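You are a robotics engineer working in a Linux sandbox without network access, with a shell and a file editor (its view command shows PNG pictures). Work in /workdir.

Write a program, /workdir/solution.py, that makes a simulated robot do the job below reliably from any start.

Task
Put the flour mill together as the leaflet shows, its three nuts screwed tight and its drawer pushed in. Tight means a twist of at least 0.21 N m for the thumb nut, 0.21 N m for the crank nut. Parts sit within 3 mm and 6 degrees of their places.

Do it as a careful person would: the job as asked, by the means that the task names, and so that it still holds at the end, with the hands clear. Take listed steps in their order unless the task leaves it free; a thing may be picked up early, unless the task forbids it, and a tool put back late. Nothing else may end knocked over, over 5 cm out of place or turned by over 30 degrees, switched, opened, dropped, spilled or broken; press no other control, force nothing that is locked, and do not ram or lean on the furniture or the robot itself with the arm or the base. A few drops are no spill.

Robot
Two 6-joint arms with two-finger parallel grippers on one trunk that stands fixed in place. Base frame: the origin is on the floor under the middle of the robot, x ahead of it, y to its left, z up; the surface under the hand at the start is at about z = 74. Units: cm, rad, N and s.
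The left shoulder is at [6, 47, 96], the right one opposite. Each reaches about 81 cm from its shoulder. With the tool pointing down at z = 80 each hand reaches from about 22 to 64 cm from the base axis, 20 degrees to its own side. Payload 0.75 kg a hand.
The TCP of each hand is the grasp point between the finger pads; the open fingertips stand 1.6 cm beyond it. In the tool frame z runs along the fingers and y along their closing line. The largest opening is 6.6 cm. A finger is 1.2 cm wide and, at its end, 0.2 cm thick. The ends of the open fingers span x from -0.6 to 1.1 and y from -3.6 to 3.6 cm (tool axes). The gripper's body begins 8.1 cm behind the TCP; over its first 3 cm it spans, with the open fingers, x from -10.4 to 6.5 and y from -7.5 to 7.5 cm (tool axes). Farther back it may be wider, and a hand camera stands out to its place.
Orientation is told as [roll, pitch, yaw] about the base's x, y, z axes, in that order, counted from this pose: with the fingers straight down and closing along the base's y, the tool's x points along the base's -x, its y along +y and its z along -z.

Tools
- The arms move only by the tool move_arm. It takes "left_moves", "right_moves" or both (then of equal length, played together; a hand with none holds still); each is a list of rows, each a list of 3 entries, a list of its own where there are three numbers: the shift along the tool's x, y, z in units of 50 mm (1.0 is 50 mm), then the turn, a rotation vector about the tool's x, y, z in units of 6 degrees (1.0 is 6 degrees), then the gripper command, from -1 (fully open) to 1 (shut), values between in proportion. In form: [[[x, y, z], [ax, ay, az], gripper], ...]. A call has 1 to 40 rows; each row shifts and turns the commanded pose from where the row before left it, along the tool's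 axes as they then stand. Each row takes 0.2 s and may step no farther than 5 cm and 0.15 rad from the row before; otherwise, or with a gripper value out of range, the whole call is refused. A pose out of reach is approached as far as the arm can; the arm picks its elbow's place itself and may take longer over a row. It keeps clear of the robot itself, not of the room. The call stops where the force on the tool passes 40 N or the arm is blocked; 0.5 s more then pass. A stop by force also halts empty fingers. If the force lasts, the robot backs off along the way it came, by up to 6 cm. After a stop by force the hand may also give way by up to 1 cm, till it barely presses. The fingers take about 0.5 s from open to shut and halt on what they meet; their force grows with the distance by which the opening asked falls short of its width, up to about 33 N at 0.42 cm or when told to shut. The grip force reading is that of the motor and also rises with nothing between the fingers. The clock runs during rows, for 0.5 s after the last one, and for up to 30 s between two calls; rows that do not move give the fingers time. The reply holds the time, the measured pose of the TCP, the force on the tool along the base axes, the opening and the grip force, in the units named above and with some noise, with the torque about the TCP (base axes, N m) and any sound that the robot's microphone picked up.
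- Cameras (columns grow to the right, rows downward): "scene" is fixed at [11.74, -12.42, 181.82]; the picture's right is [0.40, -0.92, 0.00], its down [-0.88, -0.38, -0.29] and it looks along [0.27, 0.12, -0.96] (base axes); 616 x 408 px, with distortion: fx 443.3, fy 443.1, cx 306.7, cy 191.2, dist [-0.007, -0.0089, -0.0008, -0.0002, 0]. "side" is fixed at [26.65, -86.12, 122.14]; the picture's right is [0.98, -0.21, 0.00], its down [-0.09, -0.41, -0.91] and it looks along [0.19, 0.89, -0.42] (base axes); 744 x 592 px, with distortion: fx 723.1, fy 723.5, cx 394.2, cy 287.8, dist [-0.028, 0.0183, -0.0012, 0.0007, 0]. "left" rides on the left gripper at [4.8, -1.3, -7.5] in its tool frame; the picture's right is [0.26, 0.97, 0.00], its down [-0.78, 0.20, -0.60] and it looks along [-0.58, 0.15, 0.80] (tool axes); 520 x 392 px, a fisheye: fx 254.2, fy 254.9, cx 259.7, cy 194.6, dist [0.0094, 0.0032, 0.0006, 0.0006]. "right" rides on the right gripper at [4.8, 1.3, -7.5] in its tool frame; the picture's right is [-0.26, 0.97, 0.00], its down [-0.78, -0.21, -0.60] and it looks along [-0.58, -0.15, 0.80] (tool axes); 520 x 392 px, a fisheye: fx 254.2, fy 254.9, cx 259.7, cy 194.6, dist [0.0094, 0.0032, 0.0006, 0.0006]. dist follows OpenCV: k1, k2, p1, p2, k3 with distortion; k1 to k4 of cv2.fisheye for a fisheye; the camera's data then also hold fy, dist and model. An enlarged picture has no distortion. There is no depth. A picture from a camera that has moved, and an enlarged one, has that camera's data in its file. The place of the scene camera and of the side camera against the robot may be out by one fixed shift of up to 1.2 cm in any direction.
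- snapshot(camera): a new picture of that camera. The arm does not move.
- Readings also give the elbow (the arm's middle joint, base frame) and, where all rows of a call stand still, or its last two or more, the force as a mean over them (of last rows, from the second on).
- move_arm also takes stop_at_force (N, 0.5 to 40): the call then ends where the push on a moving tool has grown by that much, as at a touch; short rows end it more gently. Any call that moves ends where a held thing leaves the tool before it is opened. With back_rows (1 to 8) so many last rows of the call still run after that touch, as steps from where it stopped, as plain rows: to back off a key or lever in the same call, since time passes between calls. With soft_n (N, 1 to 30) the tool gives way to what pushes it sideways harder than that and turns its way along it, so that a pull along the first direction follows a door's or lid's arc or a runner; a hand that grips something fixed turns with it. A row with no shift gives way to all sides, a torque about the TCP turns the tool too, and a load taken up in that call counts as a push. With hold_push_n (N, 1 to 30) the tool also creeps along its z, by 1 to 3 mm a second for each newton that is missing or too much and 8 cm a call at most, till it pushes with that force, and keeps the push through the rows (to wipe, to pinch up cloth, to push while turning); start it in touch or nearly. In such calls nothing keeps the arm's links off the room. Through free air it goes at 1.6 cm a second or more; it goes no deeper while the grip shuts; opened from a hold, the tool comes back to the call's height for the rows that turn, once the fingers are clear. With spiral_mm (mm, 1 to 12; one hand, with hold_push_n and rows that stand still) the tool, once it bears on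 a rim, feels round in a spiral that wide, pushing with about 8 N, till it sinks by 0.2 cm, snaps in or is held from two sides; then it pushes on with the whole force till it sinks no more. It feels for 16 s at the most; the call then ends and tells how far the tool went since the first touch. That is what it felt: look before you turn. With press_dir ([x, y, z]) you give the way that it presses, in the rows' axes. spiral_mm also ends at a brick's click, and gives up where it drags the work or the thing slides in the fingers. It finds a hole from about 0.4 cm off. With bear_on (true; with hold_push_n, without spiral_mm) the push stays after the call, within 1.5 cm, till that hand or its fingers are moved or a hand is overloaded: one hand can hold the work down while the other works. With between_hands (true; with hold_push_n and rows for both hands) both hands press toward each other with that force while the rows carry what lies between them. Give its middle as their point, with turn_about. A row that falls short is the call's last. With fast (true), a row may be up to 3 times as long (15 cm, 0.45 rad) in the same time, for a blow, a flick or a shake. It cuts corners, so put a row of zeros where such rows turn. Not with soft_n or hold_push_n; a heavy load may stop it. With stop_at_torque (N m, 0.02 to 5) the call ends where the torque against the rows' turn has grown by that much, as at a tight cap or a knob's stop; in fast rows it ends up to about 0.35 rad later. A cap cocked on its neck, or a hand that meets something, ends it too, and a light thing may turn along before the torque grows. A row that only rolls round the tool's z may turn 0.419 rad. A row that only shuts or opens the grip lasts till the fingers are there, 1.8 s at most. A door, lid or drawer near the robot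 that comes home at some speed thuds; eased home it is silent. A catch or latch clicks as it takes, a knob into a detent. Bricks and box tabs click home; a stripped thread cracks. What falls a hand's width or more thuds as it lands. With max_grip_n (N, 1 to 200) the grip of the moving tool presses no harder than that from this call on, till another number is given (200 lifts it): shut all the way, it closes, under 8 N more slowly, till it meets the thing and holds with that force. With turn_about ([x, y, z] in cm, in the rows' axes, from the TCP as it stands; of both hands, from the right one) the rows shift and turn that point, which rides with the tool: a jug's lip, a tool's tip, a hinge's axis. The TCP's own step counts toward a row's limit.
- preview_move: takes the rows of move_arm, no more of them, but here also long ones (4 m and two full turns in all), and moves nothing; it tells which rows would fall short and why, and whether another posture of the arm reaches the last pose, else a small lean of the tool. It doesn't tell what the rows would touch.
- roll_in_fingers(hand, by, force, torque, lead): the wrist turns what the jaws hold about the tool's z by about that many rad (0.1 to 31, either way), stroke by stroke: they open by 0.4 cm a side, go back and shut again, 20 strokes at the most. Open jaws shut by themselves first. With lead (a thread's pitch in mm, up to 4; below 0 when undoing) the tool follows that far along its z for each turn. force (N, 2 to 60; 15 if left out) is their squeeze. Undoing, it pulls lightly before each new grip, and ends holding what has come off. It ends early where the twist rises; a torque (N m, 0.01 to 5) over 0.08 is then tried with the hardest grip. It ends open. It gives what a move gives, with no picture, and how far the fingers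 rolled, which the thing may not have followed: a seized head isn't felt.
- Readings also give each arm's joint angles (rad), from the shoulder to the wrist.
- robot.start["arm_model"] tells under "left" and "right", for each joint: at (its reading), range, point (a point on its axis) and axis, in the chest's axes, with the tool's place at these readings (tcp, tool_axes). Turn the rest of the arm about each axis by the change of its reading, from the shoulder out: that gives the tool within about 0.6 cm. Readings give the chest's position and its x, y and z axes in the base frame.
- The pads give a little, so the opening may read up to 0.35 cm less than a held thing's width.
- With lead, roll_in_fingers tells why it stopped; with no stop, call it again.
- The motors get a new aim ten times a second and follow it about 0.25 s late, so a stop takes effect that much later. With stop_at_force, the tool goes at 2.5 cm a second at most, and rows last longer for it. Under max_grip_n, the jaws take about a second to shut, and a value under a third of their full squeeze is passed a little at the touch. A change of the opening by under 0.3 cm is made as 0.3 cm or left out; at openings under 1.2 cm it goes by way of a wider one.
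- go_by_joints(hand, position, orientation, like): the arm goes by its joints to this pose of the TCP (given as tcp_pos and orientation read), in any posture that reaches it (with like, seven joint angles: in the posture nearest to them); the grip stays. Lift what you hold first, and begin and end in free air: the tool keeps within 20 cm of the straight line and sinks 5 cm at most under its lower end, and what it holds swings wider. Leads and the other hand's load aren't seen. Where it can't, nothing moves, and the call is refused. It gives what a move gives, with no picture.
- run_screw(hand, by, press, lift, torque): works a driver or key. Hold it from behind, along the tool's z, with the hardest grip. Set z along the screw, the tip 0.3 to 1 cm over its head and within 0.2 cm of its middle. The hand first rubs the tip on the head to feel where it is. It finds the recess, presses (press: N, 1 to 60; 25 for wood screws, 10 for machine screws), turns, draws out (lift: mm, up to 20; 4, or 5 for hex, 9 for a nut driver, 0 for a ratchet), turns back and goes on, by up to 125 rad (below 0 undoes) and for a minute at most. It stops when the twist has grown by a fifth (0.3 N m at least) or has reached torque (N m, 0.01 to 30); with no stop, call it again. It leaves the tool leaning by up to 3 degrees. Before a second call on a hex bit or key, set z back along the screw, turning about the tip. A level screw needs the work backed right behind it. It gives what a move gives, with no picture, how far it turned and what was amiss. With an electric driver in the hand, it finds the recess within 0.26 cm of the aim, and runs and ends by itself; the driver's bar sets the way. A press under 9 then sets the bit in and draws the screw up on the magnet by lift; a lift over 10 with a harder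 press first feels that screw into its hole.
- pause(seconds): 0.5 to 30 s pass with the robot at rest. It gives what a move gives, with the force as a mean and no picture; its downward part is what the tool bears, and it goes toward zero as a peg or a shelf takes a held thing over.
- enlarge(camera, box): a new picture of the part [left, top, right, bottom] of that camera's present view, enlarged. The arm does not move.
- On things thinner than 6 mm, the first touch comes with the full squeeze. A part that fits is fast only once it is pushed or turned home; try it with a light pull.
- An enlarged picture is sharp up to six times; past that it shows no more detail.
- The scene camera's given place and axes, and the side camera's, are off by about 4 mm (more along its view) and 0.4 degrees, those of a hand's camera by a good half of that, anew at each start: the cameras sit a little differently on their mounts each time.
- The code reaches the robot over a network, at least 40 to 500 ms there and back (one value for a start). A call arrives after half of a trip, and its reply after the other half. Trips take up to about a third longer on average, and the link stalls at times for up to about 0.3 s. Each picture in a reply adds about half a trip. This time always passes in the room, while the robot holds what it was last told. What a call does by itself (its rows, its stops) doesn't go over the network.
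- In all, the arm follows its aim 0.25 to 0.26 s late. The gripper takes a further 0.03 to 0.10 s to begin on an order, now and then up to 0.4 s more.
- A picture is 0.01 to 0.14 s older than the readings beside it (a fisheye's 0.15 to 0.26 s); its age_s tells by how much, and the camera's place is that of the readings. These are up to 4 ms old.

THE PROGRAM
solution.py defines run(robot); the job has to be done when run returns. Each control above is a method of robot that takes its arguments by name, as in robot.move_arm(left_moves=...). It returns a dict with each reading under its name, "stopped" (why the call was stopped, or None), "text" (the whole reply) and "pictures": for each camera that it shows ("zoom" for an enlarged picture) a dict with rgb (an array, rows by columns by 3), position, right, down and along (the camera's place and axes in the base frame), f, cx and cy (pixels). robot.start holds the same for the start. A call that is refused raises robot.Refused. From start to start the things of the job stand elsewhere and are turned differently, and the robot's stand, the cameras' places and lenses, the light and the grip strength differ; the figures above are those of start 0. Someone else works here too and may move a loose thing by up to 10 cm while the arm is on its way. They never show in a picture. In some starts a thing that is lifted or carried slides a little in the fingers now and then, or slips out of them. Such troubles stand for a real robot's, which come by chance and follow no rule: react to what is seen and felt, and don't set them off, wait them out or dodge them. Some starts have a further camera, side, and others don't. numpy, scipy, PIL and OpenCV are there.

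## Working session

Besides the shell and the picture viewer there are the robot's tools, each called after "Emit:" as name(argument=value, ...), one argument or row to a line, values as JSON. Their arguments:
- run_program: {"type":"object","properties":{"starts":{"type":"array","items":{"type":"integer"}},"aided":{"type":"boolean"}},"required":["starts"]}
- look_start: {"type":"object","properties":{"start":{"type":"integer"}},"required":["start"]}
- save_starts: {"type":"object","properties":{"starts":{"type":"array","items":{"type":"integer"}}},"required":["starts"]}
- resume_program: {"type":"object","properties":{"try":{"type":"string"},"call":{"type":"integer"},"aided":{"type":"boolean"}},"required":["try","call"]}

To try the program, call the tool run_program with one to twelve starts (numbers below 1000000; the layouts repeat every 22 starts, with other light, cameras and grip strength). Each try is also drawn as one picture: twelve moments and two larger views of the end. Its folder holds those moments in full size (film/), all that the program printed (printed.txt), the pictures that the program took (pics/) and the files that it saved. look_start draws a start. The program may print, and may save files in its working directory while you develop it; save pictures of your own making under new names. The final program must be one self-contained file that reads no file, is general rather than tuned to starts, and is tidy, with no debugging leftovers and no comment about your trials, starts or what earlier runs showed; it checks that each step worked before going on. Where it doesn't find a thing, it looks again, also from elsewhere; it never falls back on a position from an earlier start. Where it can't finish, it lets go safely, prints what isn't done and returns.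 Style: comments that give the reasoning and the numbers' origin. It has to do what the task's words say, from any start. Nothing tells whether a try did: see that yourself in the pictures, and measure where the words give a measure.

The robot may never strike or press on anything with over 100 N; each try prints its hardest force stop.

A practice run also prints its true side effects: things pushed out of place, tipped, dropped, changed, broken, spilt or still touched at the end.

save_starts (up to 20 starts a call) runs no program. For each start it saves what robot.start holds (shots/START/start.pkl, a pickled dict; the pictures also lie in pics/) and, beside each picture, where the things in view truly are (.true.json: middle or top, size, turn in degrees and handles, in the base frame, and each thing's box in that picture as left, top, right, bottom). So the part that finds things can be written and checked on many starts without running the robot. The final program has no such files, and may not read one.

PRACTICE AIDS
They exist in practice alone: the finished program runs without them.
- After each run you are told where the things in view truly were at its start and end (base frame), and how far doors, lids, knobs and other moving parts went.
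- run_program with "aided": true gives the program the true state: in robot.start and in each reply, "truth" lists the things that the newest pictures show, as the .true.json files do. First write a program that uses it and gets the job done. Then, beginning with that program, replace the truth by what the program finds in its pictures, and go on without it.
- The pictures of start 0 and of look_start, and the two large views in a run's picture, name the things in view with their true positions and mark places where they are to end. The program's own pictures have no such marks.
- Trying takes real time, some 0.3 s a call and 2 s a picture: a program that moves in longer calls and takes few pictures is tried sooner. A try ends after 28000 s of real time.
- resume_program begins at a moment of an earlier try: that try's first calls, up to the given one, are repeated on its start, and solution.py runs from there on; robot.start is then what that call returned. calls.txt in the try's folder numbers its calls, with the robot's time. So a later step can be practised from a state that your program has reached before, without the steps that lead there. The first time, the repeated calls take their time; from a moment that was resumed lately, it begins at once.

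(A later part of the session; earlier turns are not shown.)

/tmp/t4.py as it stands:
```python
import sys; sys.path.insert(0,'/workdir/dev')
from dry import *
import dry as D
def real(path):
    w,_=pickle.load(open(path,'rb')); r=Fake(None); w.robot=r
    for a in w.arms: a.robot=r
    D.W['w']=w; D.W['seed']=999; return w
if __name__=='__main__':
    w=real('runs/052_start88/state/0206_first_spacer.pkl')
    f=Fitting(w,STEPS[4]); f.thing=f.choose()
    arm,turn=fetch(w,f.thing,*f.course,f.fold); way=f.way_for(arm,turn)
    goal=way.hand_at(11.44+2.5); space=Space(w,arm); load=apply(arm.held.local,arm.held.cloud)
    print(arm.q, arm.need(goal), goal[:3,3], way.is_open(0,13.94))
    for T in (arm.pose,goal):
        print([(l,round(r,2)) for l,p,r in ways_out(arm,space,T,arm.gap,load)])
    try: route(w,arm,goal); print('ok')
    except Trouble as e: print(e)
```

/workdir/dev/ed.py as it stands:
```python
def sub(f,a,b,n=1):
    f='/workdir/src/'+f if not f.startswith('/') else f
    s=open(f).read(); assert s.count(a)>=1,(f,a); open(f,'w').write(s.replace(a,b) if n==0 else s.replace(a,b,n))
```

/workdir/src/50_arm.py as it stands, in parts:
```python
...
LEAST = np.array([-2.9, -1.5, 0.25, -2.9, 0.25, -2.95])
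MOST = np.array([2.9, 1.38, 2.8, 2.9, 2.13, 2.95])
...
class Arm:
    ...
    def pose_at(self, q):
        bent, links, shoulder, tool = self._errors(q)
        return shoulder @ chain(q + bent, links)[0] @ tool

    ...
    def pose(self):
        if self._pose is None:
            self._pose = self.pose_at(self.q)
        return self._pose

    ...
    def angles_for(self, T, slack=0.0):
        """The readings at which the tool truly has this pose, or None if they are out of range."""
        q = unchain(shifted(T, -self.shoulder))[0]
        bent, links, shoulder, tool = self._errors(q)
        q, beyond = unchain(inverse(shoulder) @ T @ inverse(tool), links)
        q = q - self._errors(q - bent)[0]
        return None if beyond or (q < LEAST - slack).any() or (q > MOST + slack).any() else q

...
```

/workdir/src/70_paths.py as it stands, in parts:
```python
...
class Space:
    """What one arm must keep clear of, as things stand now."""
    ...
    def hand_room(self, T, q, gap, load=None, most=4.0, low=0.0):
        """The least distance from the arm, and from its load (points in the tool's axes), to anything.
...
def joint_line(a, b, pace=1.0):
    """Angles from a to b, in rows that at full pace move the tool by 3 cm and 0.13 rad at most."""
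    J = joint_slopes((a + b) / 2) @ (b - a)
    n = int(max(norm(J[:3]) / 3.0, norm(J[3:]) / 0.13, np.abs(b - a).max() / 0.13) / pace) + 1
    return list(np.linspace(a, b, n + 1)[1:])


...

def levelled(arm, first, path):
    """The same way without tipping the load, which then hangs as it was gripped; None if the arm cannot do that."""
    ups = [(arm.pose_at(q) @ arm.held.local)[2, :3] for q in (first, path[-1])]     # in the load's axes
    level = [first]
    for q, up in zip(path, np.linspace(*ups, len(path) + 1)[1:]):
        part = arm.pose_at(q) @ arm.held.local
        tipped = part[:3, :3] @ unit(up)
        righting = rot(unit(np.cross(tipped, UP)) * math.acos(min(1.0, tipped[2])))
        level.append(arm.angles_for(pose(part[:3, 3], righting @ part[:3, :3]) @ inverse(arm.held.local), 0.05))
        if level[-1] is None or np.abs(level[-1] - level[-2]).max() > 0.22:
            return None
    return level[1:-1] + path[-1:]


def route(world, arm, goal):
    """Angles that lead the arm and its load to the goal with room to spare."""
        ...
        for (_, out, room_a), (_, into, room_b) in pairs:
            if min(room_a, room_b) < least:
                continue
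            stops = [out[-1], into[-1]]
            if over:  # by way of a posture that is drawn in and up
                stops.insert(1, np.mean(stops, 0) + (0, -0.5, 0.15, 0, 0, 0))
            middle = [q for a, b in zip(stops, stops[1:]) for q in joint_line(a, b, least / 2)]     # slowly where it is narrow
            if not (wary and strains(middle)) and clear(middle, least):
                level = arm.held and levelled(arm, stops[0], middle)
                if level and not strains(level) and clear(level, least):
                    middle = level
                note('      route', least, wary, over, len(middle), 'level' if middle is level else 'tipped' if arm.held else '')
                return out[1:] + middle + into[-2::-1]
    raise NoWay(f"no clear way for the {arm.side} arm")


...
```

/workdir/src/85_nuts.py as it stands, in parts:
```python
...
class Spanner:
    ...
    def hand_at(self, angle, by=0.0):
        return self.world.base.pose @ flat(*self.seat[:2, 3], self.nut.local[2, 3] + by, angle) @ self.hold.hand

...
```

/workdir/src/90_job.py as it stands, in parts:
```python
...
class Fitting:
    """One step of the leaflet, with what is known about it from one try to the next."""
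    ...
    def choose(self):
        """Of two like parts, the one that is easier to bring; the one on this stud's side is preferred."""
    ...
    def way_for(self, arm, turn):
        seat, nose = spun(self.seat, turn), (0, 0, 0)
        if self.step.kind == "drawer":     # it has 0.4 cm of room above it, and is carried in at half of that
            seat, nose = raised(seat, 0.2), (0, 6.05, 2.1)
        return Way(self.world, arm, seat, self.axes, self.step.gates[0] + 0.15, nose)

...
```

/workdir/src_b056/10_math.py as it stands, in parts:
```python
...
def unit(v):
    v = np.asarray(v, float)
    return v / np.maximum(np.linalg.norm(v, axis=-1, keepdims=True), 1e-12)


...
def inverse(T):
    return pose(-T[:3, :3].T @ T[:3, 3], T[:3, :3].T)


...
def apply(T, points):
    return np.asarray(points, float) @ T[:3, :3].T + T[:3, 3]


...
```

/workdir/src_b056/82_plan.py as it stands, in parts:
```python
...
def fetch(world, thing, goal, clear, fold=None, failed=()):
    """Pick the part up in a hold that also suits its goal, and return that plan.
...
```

```bash
cd /workdir && export OMP_NUM_THREADS=1 && cat > /tmp/t8b.py <<'E'
import sys; sys.path.insert(0,'/tmp')
from t4 import *
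import json,glob
w=real('runs/056_start124/state/0655_second_thumb_nut.pkl')
f=Fitting(w,STEPS[10]); f.thing=f.choose()
plan=fetch(w,f.thing,*f.course,f.fold); way=f.way_for(plan.arm,plan.there); arm=plan.arm
goal=way.hand_at(1.64+2.5); space=Space(w,arm); load=apply(arm.held.local,arm.held.cloud)
_lev=lib.levelled
def lev(arm,first,path):
    ups = [(arm.pose_at(q) @ arm.held.local)[2, :3] for q in (first, path[-1])]
    prev=first
    for q, up in zip(path, np.linspace(*ups, len(path) + 1)[1:]):
        part = arm.pose_at(q) @ arm.held.local
        tipped = part[:3, :3] @ unit(up)
        righting = rot(unit(np.cross(tipped, UP)) * math.acos(min(1.0, tipped[2])))
        T=pose(part[:3, 3], righting @ part[:3, :3]) @ inverse(arm.held.local)
        l=arm.angles_for(T, 0.05)
        print(l, None if l is None else (np.abs(l-prev).max().round(2), round(space.hand_room(T,l,arm.gap,load),1)))
        if l is not None: prev=l
    return _lev(arm,first,path)
lib.levelled=lev
lib.note=print
path=route(w,arm,goal)
print(LEAST,MOST)
E
timeout 200 python3 /tmp/t8b.py; cat src/50_arm.py
```

```text
     take thumb nut right (0,35 toll 0.0) -0.45 315 165 (1s)
[ 1.2   0.88  1.25 -0.64  1.29  2.2 ] (np.float64(0.05), 4.0)
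[ 1.2   0.84  1.3  -0.66  1.24  2.16] (np.float64(0.05), 4.0)
[ 1.2   0.81  1.35 -0.69  1.19  2.11] (np.float64(0.05), 4.0)
[ 1.2   0.77  1.4  -0.72  1.13  2.06] (np.float64(0.05), 4.0)
[ 1.19  0.74  1.45 -0.74  1.08  2.01] (np.float64(0.06), 4.0)
[ 1.19  0.7   1.5  -0.77  1.02  1.95] (np.float64(0.06), 4.0)
[ 1.18  0.66  1.54 -0.79  0.96  1.89] (np.float64(0.07), 4.0)
[ 1.17  0.62  1.59 -0.82  0.89  1.81] (np.float64(0.07), 4.0)
[ 1.15  0.59  1.63 -0.83  0.83  1.73] (np.float64(0.08), 4.0)
[ 1.13  0.55  1.66 -0.84  0.76  1.63] (np.float64(0.1), 4.0)
[ 1.1   0.52  1.69 -0.83  0.69  1.52] (np.float64(0.11), 4.0)
[ 1.07  0.48  1.71 -0.8   0.63  1.39] (np.float64(0.13), 4.0)
[ 1.04  0.45  1.73 -0.74  0.57  1.23] (np.float64(0.16), 4.0)
[ 1.    0.43  1.74 -0.65  0.51  1.03] (np.float64(0.2), 4.0)
[ 0.96  0.4   1.73 -0.52  0.47  0.79] (np.float64(0.23), 3.6)
[ 0.92  0.39  1.72 -0.36  0.45  0.53] (np.float64(0.27), 3.3)
[ 0.88  0.38  1.71 -0.18  0.45  0.25] (np.float64(0.28), 3.0)
[ 0.84  0.37  1.68 -0.01  0.48 -0.01] (np.float64(0.26), 2.8)
[ 0.79  0.37  1.64  0.14  0.53 -0.24] (np.float64(0.23), 3.0)
[ 0.75  0.38  1.6   0.24  0.59 -0.43] (np.float64(0.19), 3.0)
[ 0.72  0.39  1.55  0.32  0.67 -0.58] (np.float64(0.15), 3.4)
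[ 0.68  0.4   1.49  0.38  0.75 -0.7 ] (np.float64(0.12), 4.0)
[ 0.65  0.42  1.42  0.42  0.83 -0.8 ] (np.float64(0.1), 4.0)
[ 0.61  0.44  1.35  0.44  0.92 -0.88] (np.float64(0.09), 4.0)
      route 2.0 True False 24 tipped
[-2.9  -1.5   0.25 -2.9   0.25 -2.95] [2.9  1.38 2.8  2.9  2.13 2.95]
# ---------------------------------------------------------------------------
# An arm. Its angles here are: waist (azimuth), upper arm (from the vertical),
# elbow's bend, forearm's roll, wrist's bend and the tool's roll.
# ---------------------------------------------------------------------------

# Links, the upper arm's crook and the joints' ranges are those of robot.start["arm_model"].
LINKS, CROOK = np.array([30.585, 30.0, 19.973]), 0.197
# Elbow and wrist keep a little bent: stretched out they could not take up the sag.
LEAST = np.array([-2.9, -1.5, 0.25, -2.9, 0.25, -2.95])
MOST = np.array([2.9, 1.38, 2.8, 2.9, 2.13, 2.95])
# A joint stops short of its aim by its sag and its friction (rad, and rad per N m of weight).
SAG = np.array([0, 2.03, 1.65, 8.0, 2.0, 0]) / 1000
STICK = np.array([2.5, 4.6, 3.5, 2.3, 3.0, 2.3]) / 1000
STICK_BY_LOAD = np.array([0, 1.0, 0.55, 0, 0, 0]) / 1000
STIFFNESS = np.array([43, 265, 227, 10.4, 37, 10.4])       # N m per rad, from how the tool yields
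# The hidden error: joint offsets, flex under weight, link lengths, shoulder, tool, and a rest
# that changes with the posture.
HIDDEN = np.concatenate([np.array([1.2, 0.8, 0.8, 2.5, 2.5, 3.0]) * DEG, [0.0005, 0.002, 0.005], [0.15, 0.15],
                         sigmas(0.4, 0.3), sigmas(0.04, 0.12), sigmas(0.07, 0.15)])


LATTICE = np.array(list(itertools.product(range(-3, 4), repeat=3)), float)


def turn_y(a):
    c, s = math.cos(a), math.sin(a)
    return np.array([[c, 0, s], [0, 1, 0], [-s, 0, c]])


def turn_z(a):
    c, s = math.cos(a), math.sin(a)
    return np.array([[c, -s, 0], [s, c, 0], [0, 0, 1]])


def chain(q, links=LINKS):
    """Seen from the shoulder: the tool's pose, and a point on each joint and its axis."""
    waist = turn_z(q[0])
    forearm = waist @ turn_y(q[1] + q[2])
    rolled = forearm @ turn_z(q[3])
    R = rolled @ turn_y(q[4]) @ turn_z(q[5])
    elbow = links[0] * (waist @ turn_y(q[1]))[:, 2]
    wrist = elbow + links[1] * forearm[:, 2]
    return (pose(wrist + links[2] * R[:, 2], R), np.array([0 * UP, 0 * UP, elbow, wrist, wrist, wrist]),
            np.array([UP, waist[:, 1], waist[:, 1], forearm[:, 2], rolled[:, 1], R[:, 2]]))


def unchain(T, links=LINKS):
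    """The angles for a pose seen from the shoulder, and how far it lies out of reach."""
    x, y, z = T[:3, 3] - links[2] * T[:3, 2]
    span = math.sqrt(x * x + y * y + z * z)
    bend = math.acos(min(1.0, max(-1.0, (span ** 2 - links[0] ** 2 - links[1] ** 2) / (2 * links[0] * links[1]))))
    upper = math.atan2(math.hypot(x, y), z) - math.atan2(links[1] * math.sin(bend), links[0] + links[1] * math.cos(bend))
    waist = math.atan2(y, x)
    R = (turn_z(waist) @ turn_y(upper + bend)).T @ T[:3, :3]
    q = [waist, upper, bend, math.atan2(R[1, 2], R[0, 2]), math.atan2(math.hypot(R[0, 2], R[1, 2]), R[2, 2]),
         math.atan2(R[2, 1], -R[2, 0])]
    return np.array(q), max(0.0, span - links[0] - links[1])


def joint_slopes(q, point=(0, 0, 0)):
    """How each joint moves a point of the tool and turns the tool, in the room's axes."""
    T, points, axes = chain(q)
    return np.concatenate([np.cross(axes, apply(T, point) - points).T, axes.T])


def weight_torques(q):
    """N m on each joint from upper arm, forearm and hand, taken as three point masses (kg)."""
    T, points, axes = chain(q)
    torques = np.zeros(6)
    for mass, place, n in ((0.93, 0.74 * points[2], 2), (1.14, 0.47 * points[2] + 0.53 * points[3], 4),
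                           (0.96, apply(T, (-2, 0, -10)), 6)):
        lever = place - points[:n]
        torques[:n] += 0.0981 * mass * (lever[:, 0] * axes[:n, 1] - lever[:, 1] * axes[:n, 0])
    return torques


def play(q):
    """The least and the most by which the commands can lead the joints without moving them."""
    torques = weight_torques(q)
    friction = STICK + STICK_BY_LOAD * np.abs(torques)
    return -SAG * torques - friction, -SAG * torques + friction


def overload(q, thing):
    """By how many N m a thing in the hand takes the shoulder beyond the 15.2 that it raises briskly; it stalls near 16.

    Only the cast housing weighs enough for that: 4.7 N, by how far it makes the arm sag.
    """
    heavy = thing is not None and thing.kind == "housing"
    return max(0.0, weight_torques(q)[1] + 0.047 * norm(chain(q)[0][:2, 3]) - 15.2) if heavy else 0.0


def link_mesh(q):
    """Upper arm and forearm as square beams, seen from the shoulder."""
    _, points, axes = chain(q)
    mesh = Mesh()
    for a, b in ((points[1], points[2]), (points[2], points[3])):
        across = np.array([axes[1], np.cross(unit(b - a), axes[1])])
        mesh.hull([end + 4 * np.array(corner) @ across for end in (a, b + 4 * unit(b - a))
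                   for corner in itertools.product((-1, 1), repeat=2)])
    return mesh


class Arm:
    """Knows where its tool truly is, and drives it there in spite of sag and friction."""

    def __init__(self, robot, belief, side):
        self.robot, self.belief, self.side = robot, belief, side
        self.sign = 1 if side == "left" else -1
        self.shoulder = np.array([6.0, 47.0 * self.sign, 96.0])
        self.hidden = np.zeros(len(HIDDEN))
        self.index = belief.add(self, HIDDEN)
        self.q = None
        self.take(robot.start)
        self.aim = self.q.copy()          # the angles that the motors aim at, as far as they can be told
        self.opening = WIDEST
        self.held = None
        self.moving = False
        self.oriented = False             # whether its camera has shown the bulk of its hidden error
        self.misses = 0                   # close looks in a row that did not find their thing
        self.palm = palm_mesh(-1.3 * self.sign)
        self.palm_cloud = self.palm.cloud(0.8)

    # --- what is known

    def take(self, reply):
        self.reply = reply
        self.gap = reply[self.side + "_finger_gap"]
        self.read(pose(reply[self.side + "_tcp_pos"], from_rpy(reply[self.side + "_orientation"])))

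    def read(self, told):
        q = unchain(shifted(told, -self.shoulder))[0]
        if self.q is not None:  # the farther the arm goes, the less of the unexplained error stays
            keep = math.exp(-norm(q - self.q) ** 1.5 / 0.5)
            rest, cov = self.index[-6:], self.belief.cov
            self.hidden[-6:] *= keep
            cov[rest] *= keep
            cov[:, rest] *= keep
            cov[rest, rest] += (1 - keep ** 2) * HIDDEN[-6:] ** 2
        self.q, self._pose = q, None

    def nudge(self, change):
        self.hidden += change
        self._pose = None

    def forget(self):
        self.nudge(-self.hidden)
        self.belief.forget(self.index, HIDDEN)
        self.oriented, self.misses = False, 0

    def loosen(self, spread):
        self.belief.cov[self.index[-6:], self.index[-6:]] += np.square(spread)

    def _errors(self, q):
        h = self.hidden
        bent = h[:6].copy()
        bent[[1, 2, 4]] += h[6:9] * (weight_torques(q)[[1, 2, 4]] - (9, 5, 0))
        return bent, LINKS + (h[9], h[10], 0), pose(self.shoulder) @ twist(h[11:17]), twist(h[17:23] + h[23:])

    def pose_at(self, q):
        bent, links, shoulder, tool = self._errors(q)
        return shoulder @ chain(q + bent, links)[0] @ tool

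    @property
    def pose(self):
        if self._pose is None:
            self._pose = self.pose_at(self.q)
        return self._pose

    def slopes(self):
        T, points, _ = chain(self.q + self.hidden[:6])
        back = T[:3, :3].T
        joints = np.kron(np.eye(2), back) @ joint_slopes(self.q + self.hidden[:6])
        links = np.pad(back @ unit([points[2], points[3] - points[2]]).T, ((0, 3), (0, 0)))
        J = np.zeros((6, len(self.belief.cov)))
        J[:, self.index] = np.hstack([joints, joints[:, [1, 2, 4]] * (weight_torques(self.q)[[1, 2, 4]] - (9, 5, 0)),
                                      links, adjoint(inverse(T)), np.eye(6), np.eye(6)])
        return J

    def angles_for(self, T, slack=0.0):
        """The readings at which the tool truly has this pose, or None if they are out of range."""
        q = unchain(shifted(T, -self.shoulder))[0]
        bent, links, shoulder, tool = self._errors(q)
        q, beyond = unchain(inverse(shoulder) @ T @ inverse(tool), links)
        q = q - self._errors(q - bent)[0]
        return None if beyond or (q < LEAST - slack).any() or (q > MOST + slack).any() else q

    def need(self, T):
        """The angles for a pose that the arm is to take; it may fall short of it by up to a centimetre."""
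        inward = unit(self.shoulder - apply(T, (0, 0, -LINKS[2])))
        for short in np.linspace(0, 1, 6):
            q = self.angles_for(shifted(T, short * inward), np.array([0.09, 0.09, 0.13, 0.09, 0.14, 0.09]))
            if q is not None:
                return q
        raise NoWay(f"a pose is out of the {self.side} arm's reach")

    # --- moving

    def row(self, shift=(0, 0, 0), turn=(0, 0, 0)):
        return [[float(v) / 5 for v in shift], [float(v) / (6 * DEG) for v in turn],
                float(np.clip(1 - 2 * self.opening / WIDEST, -1, 1))]

    def rows_to(self, aims):
        rows, here = [], chain(self.aim)[0]
        for aim in aims:
            goal = chain(aim)[0]
            whole = untwist(inverse(here) @ goal)
            for left in range(int(max(norm(whole[:3]) / 4.8, norm(whole[3:]) / 0.145)) + 1, 0, -1):
                step = between(here, goal, 1 / left)
                rows.append(self.row(*untwist(inverse(here) @ step).reshape(2, 3)))
                here = step
        self.aim = np.array(aims[-1])
        return rows

    def aims_for(self, path):
        """The commands that bring the joints along these angles; a joint that is to stay keeps its own."""
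        aims, aim, before = [], self.aim, self.q
        for q in path:
            least, most = play(q)
            aim, before = np.where(q > before, q + most, np.where(q < before, q + least, aim)), q
            aims.append(aim)
        return aims

    def send(self, rows, **options):
        self.moving = True
        for first in range(0, len(rows), 40):
            try:
                self.take(self.robot.move_arm(**{self.side + "_moves": rows[first:first + 40]}, **options))
                why = self.reply["stopped"]
            except self.robot.Refused as refusal:
                why = f"refused, {refusal}"
            if why:
                self.rest()
                raise Trouble(f"the {self.side} arm was stopped: {why}")

    def settle(self):
        """A picture is up to 0.26 s older than its readings, so the arm has to have stood for that long."""
        if self.moving:
            self.moving = False
            self.take(self.robot.pause(seconds=0.5))
            self.loosen(sigmas(0.02, 0.05))

    def learn(self, before, expected, share):
        """In free air, joints that end elsewhere than expected tell where their motors truly aim."""
        self.aim = self.aim + share * (expected != before) * (self.q - expected)
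        self.aim = np.clip(self.aim, *(self.q + edge for edge in play(self.q)))

    def follow(self, path, free=True, push=None, point=(0, 0, 0)):
        """Go along a list of angles, and push with this force (N, in the room's axes) at a point of the tool."""
        before, aims = self.q, self.aims_for(path)
        if push is not None:
            aims = [aim + push @ joint_slopes(q, point)[:3] / 100 / STIFFNESS for aim, q in zip(aims, path)]
        self.send(self.rows_to(aims))
        if free:
            self.learn(before, path[-1], 0.9)

    def relax(self):
        """Take the push off, so that the hand does not spring forward as it opens."""
        self.send(self.rows_to([np.clip(self.aim, *(self.q + edge for edge in play(self.q)))]))

    def rest(self):
        """Command the pose at which the arm stands, after a call that left its command unknown."""
        self.aim = self.q + np.mean(play(self.q), 0)
        T = shifted(chain(self.aim)[0], self.shoulder)
        a = self.aim * (-self.sign, 1, 1, -self.sign, 1, -self.sign)
        with contextlib.suppress(self.robot.Refused):     # then the next moves in free air tell the command
            self.take(self.robot.go_by_joints(hand=self.side, position=T[:3, 3].tolist(), orientation=to_rpy(T),
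                                              like=[a[0], a[1] - CROOK, 0.0, a[2] + CROOK, a[3], a[4], a[5]]))

    def line(self, goal, step=1.0, start=None):
        """The angles along the straight way to a pose, `step` cm to a row."""
        start = self.pose if start is None else start
        whole = untwist(inverse(start) @ goal)
        n = int(max(norm(whole[:3]) / step, norm(whole[3:]) / (0.05 * step))) + 1
        return [self.need(between(start, goal, k / n)) for k in range(1, n + 1)]

    def miss(self, goal, point):
        """How far a point of the tool, and the tool's axes, are from the goal; in the room's axes."""
        return np.concatenate([apply(goal, point) - apply(self.pose, point),
                               rot_vector(goal[:3, :3] @ self.pose[:3, :3].T)])

    def shift_rows(self, steps):
        """Rows that shift the command by these steps in the room, and do not turn it."""
        T = chain(self.aim)[0]
        self.aim = unchain(shifted(T, np.sum(steps, 0)))[0]
        return [self.row(step @ T[:3, :3]) for step in np.asarray(steps, float)]

    def inch(self, way, point, free=True, lax=UP):
        """Move a point of the tool a short way, to about 0.3 mm; along the direction `lax` it matters less.

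        The robot takes turns of the tool in steps of 0.01 rad, which throws the joints off by a
        millimetre or two. So this only shifts the command, by what the joints' friction calls for.
        """
        before, weights = self.q, np.eye(3) - 0.65 * np.outer(lax, lax)
        least, most = play(before)
        J = joint_slopes(before, point)[:3]
        by_shift = np.linalg.inv(joint_slopes(self.aim))[:, :3]
        best = np.array(way, float)
        for reach in (0.25, 0.12, 0.06, 0.03, 0.012):
            trials = best + reach * LATTICE
            aims = self.aim + trials @ by_shift.T
            ends = np.clip(before, aims - most, aims - least)
            cost = np.square(((ends - before) @ J.T - way) @ weights).sum(1) + 0.002 * np.square(trials - way).sum(1)
            best, expected = trials[cost.argmin()], ends[cost.argmin()]
        n = int(norm(best) / 0.4) + 1
        self.send(self.shift_rows([best / n] * n))
        if free:
            self.learn(before, expected, 0.6)

    def grip(self, opening, **options):
        self.opening = min(opening, WIDEST)
        self.send([self.row()] * 2, **options)
```

```bash
cd /workdir && export OMP_NUM_THREADS=1 && cd dev && python3 - <<'E'
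from ed import sub
sub('70_paths.py','''def levelled(arm, first, path):
    """The same way without tipping the load, which then hangs as it was gripped; None if the arm cannot do that."""''','''def levelled(arm, first, path, pace):
    """The same way without tipping the load, which then hangs as it was gripped; None if the arm cannot do that."""''')
sub('70_paths.py','''        if level[-1] is None or np.abs(level[-1] - level[-2]).max() > 0.22:
            return None
    return level[1:-1] + path[-1:]
''','''        if level[-1] is None or np.abs(level[-1] - level[-2]).max() > 0.35:     # the wrist would whirl
            return None
    level[-1] = path[-1]
    return [q for a, b in zip(level, level[1:]) for q in joint_line(a, b, 1.2 * pace)]
''')
sub('70_paths.py','levelled(arm, stops[0], middle)','levelled(arm, stops[0], middle, least / 2)')
E
cd .. && timeout 100 python3 /tmp/t8.py | head -40; (timeout 280 python3 dev/dry.py 0 12 > /tmp/dryA.txt 2>&1 &) ; timeout 280 python3 dev/dry.py 10 21 > /tmp/dryB.txt 2>&1; sleep 5; cat /tmp/dryA.txt /tmp/dryB.txt | grep -v '^ *\(take\|aside\|swing\)' | cut -c1-150
```

```text
nut [33.22 -9.53 74.  ] base [44.51 -4.52 74.03]
     take thumb nut right (0,35 toll 0.0) -0.45 315 165 (1s)
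1 [33.13 -9.44 81.18] nut [33.22 -9.53 79.  ] tilt 0 room 3.7 [ 1.19  0.94  1.21 -0.62  1.3   2.26]
2 [33.13 -9.44 83.18] nut [33.22 -9.53 81.  ] tilt 0 room 3.9 [ 1.19  0.91  1.2  -0.61  1.33  2.23]
3 [33.21 -9.66 83.43] nut [33.32 -9.76 81.26] tilt 0 room 4.0 [ 1.2   0.88  1.25 -0.64  1.29  2.2 ]
4 [33.31 -9.86 83.74] nut [33.42 -9.94 81.57] tilt 0 room 4.0 [ 1.2   0.84  1.3  -0.66  1.24  2.16]
5 [ 33.43 -10.02  84.1 ] nut [ 33.54 -10.1   81.92] tilt 0 room 4.0 [ 1.2   0.81  1.35 -0.69  1.19  2.11]
6 [ 33.56 -10.16  84.51] nut [ 33.68 -10.23  82.33] tilt 0 room 4.0 [ 1.2   0.77  1.4  -0.72  1.13  2.06]
7 [ 33.72 -10.28  84.96] nut [ 33.85 -10.33  82.78] tilt 0 room 4.0 [ 1.19  0.74  1.45 -0.74  1.08  2.01]
8 [ 33.92 -10.37  85.46] nut [ 34.05 -10.41  83.28] tilt 0 room 4.0 [ 1.19  0.7   1.5  -0.77  1.02  1.95]
9 [ 34.14 -10.45  86.  ] nut [ 34.27 -10.48  83.82] tilt 0 room 4.0 [ 1.18  0.66  1.54 -0.79  0.96  1.89]
10 [ 34.4  -10.51  86.58] nut [ 34.54 -10.53  84.4 ] tilt 0 room 4.0 [ 1.17  0.62  1.59 -0.82  0.89  1.81]
11 [ 34.7  -10.56  87.2 ] nut [ 34.84 -10.57  85.02] tilt 0 room 4.0 [ 1.15  0.59  1.63 -0.83  0.83  1.73]
12 [ 35.05 -10.61  87.86] nut [ 35.18 -10.6   85.68] tilt 0 room 4.0 [ 1.13  0.55  1.66 -0.84  0.76  1.63]
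13 [ 35.43 -10.65  88.56] nut [ 35.56 -10.63  86.38] tilt 0 room 4.0 [ 1.1   0.52  1.69 -0.83  0.69  1.52]
14 [ 35.85 -10.69  89.3 ] nut [ 35.98 -10.66  87.12] tilt 0 room 4.0 [ 1.07  0.48  1.71 -0.8   0.63  1.39]
15 [ 36.08 -10.72  89.66] nut [ 36.2  -10.68  87.49] tilt 0 room 4.0 [ 1.06  0.47  1.72 -0.77  0.6   1.31]
16 [ 36.32 -10.74  90.07] nut [ 36.45 -10.69  87.89] tilt 0 room 4.0 [ 1.04  0.45  1.73 -0.74  0.57  1.23]
17 [ 36.56 -10.77  90.45] nut [ 36.68 -10.72  88.27] tilt 0 room 4.0 [ 1.02  0.44  1.73 -0.7   0.54  1.13]
18 [ 36.83 -10.79  90.88] nut [ 36.95 -10.73  88.7 ] tilt 0 room 4.0 [ 1.    0.43  1.74 -0.65  0.51  1.03]
19 [ 37.08 -10.83  91.27] nut [ 37.2  -10.76  89.09] tilt 0 room 3.8 [ 0.98  0.42  1.74 -0.59  0.49  0.91]
20 [ 37.38 -10.85  91.72] nut [ 37.49 -10.78  89.54] tilt 0 room 3.6 [ 0.96  0.4   1.73 -0.52  0.47  0.79]
21 [ 37.66 -10.9   92.13] nut [ 37.76 -10.83  89.95] tilt 0 room 3.5 [ 0.94  0.4   1.73 -0.44  0.46  0.66]
22 [ 37.97 -10.92  92.6 ] nut [ 38.08 -10.84  90.42] tilt 0 room 3.3 [ 0.92  0.39  1.72 -0.36  0.45  0.53]
23 [ 38.27 -10.99  93.03] nut [ 38.37 -10.91  90.85] tilt 0 room 3.2 [ 0.9   0.38  1.71 -0.27  0.45  0.39]
24 [ 38.6  -11.01  93.52] nut [ 38.7  -10.92  91.34] tilt 0 room 3.0 [ 0.88  0.38  1.71 -0.18  0.45  0.25]
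25 [ 38.93 -11.09  93.97] nut [ 39.02 -11.    91.79] tilt 0 room 2.8 [ 0.86  0.37  1.69 -0.09  0.47  0.12]
26 [ 39.26 -11.12  94.47] nut [ 39.35 -11.02  92.3 ] tilt 0 room 2.8 [ 0.84  0.37  1.68 -0.01  0.48 -0.01]
27 [ 39.62 -11.21  94.94] nut [ 39.7  -11.12  92.76] tilt 0 room 2.8 [ 0.81  0.37  1.66  0.07  0.5  -0.13]
28 [ 39.96 -11.26  95.47] nut [ 40.04 -11.15  93.29] tilt 0 room 3.0 [ 0.79  0.37  1.64  0.14  0.53 -0.24]
29 [ 40.33 -11.36  95.96] nut [ 40.41 -11.25  93.78] tilt 0 room 2.9 [ 0.77  0.37  1.62  0.19  0.56 -0.33]
30 [ 40.69 -11.42  96.49] nut [ 40.76 -11.31  94.32] tilt 0 room 3.0 [ 0.75  0.38  1.6   0.24  0.59 -0.43]
31 [ 41.45 -11.61  97.56] nut [ 41.51 -11.49  95.38] tilt 0 room 3.4 [ 0.72  0.39  1.55  0.32  0.67 -0.58]
32 [ 42.23 -11.84  98.67] nut [ 42.28 -11.72  96.49] tilt 0 room 4.0 [ 0.68  0.4   1.49  0.38  0.75 -0.7 ]
33 [ 43.03 -12.11  99.81] nut [ 43.07 -11.99  97.63] tilt 0 room 4.0 [ 0.65  0.42  1.42  0.42  0.83 -0.8 ]
34 [ 43.84 -12.43 101.  ] nut [ 43.88 -12.3   98.82] tilt 0 room 4.0 [ 0.61  0.44  1.35  0.44  0.92 -0.88]
35 [ 44.14 -11.32  99.36] nut [ 44.18 -11.19  97.18] tilt 0 room 4.0 [ 0.63  0.48  1.35  0.45  0.88 -0.88]
36 [ 44.44 -10.22  97.72] nut [ 44.48 -10.09  95.54] tilt 0 room 2.7 [ 0.65  0.52  1.34  0.46  0.84 -0.89]
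781 [ 51.6  -9.6 224.7] 3460
782 [ 51.6  -9.6 224.7] 3469
=== layout 0
   lower bushing (1s)
   spindle (1s)
   cone burr (1s)
   burr housing (0s)
   first spacer (1s)
   second spacer (0s)
   hopper (0s)
   bridge (1s)
   upper bushing (1s)
   first thumb nut (1s)
A thumb nut is tight: it stood a twist of 0.50 N m.
   second thumb nut (0s)
A thumb nut is tight: it stood a twist of 0.50 N m.
   crank (0s)
   crank nut (1s)
      crank right 136 21 (14s)
      crank right 21 0 (1s)
A crank nut is tight: it stood a twist of 0.50 N m.
   drawer (0s)
The mill is put together.
clock 773
=== layout 12
   base move 4.1 1.0 [ 54.   3. -67.] [] (7s)
   lower bushing (0s)
   spindle (1s)
   cone burr (1s)
   burr housing (1s)
   first spacer (1s)
   second spacer (0s)
   hopper (0s)
   bridge (1s)
   upper bushing (0s)
   first thumb nut (0s)
A thumb nut is tight: it stood a twist of 0.50 N m.
   second thumb nut (0s)
A thumb nut is tight: it stood a twist of 0.50 N m.
   crank (0s)
   crank nut (1s)
      crank right 24 0 (5s)
A crank nut is tight: it stood a twist of 0.50 N m.
   drawer (0s)
The mill is put together.
clock 864
=== layout 10
   base move 37.7 2.6 [43. -4. 47.] [42. -7. 27.] ['thumb nut'] (8s)
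   base move 22.2 1.0 [42. -7. 27.] [] (5s)
   lower bushing (0s)
   spindle (1s)
   cone burr (1s)
   burr housing (0s)
   first spacer (1s)
   second spacer (0s)
   hopper (0s)
   bridge (0s)
   upper bushing (1s)
   first thumb nut (0s)
A thumb nut is tight: it stood a twist of 0.50 N m.
   second thumb nut (0s)
A thumb nut is tight: it stood a twist of 0.50 N m.
   crank (0s)
   crank nut (1s)
      crank right 14 180 (14s)
A crank nut is tight: it stood a twist of 0.50 N m.
   drawer (0s)
      crank right 180 338 (3s)
      crank right -22 0 (1s)
The mill is put together.
clock 896
=== layout 21
   lower bushing (1s)
   spindle (0s)
   cone burr (2s)
   burr housing (0s)
   first spacer (1s)
   second spacer (1s)
   hopper (0s)
   bridge (1s)
   upper bushing (1s)
   first thumb nut (0s)
A thumb nut is tight: it stood a twist of 0.50 N m.
   second thumb nut (0s)
A thumb nut is tight: it stood a twist of 0.50 N m.
   crank (0s)
   crank nut (1s)
      crank right 130 180 (14s)
A crank nut is tight: it stood a twist of 0.50 N m.
   drawer (0s)
      crank right 180 0 (3s)
The mill is put together.
clock 924
```

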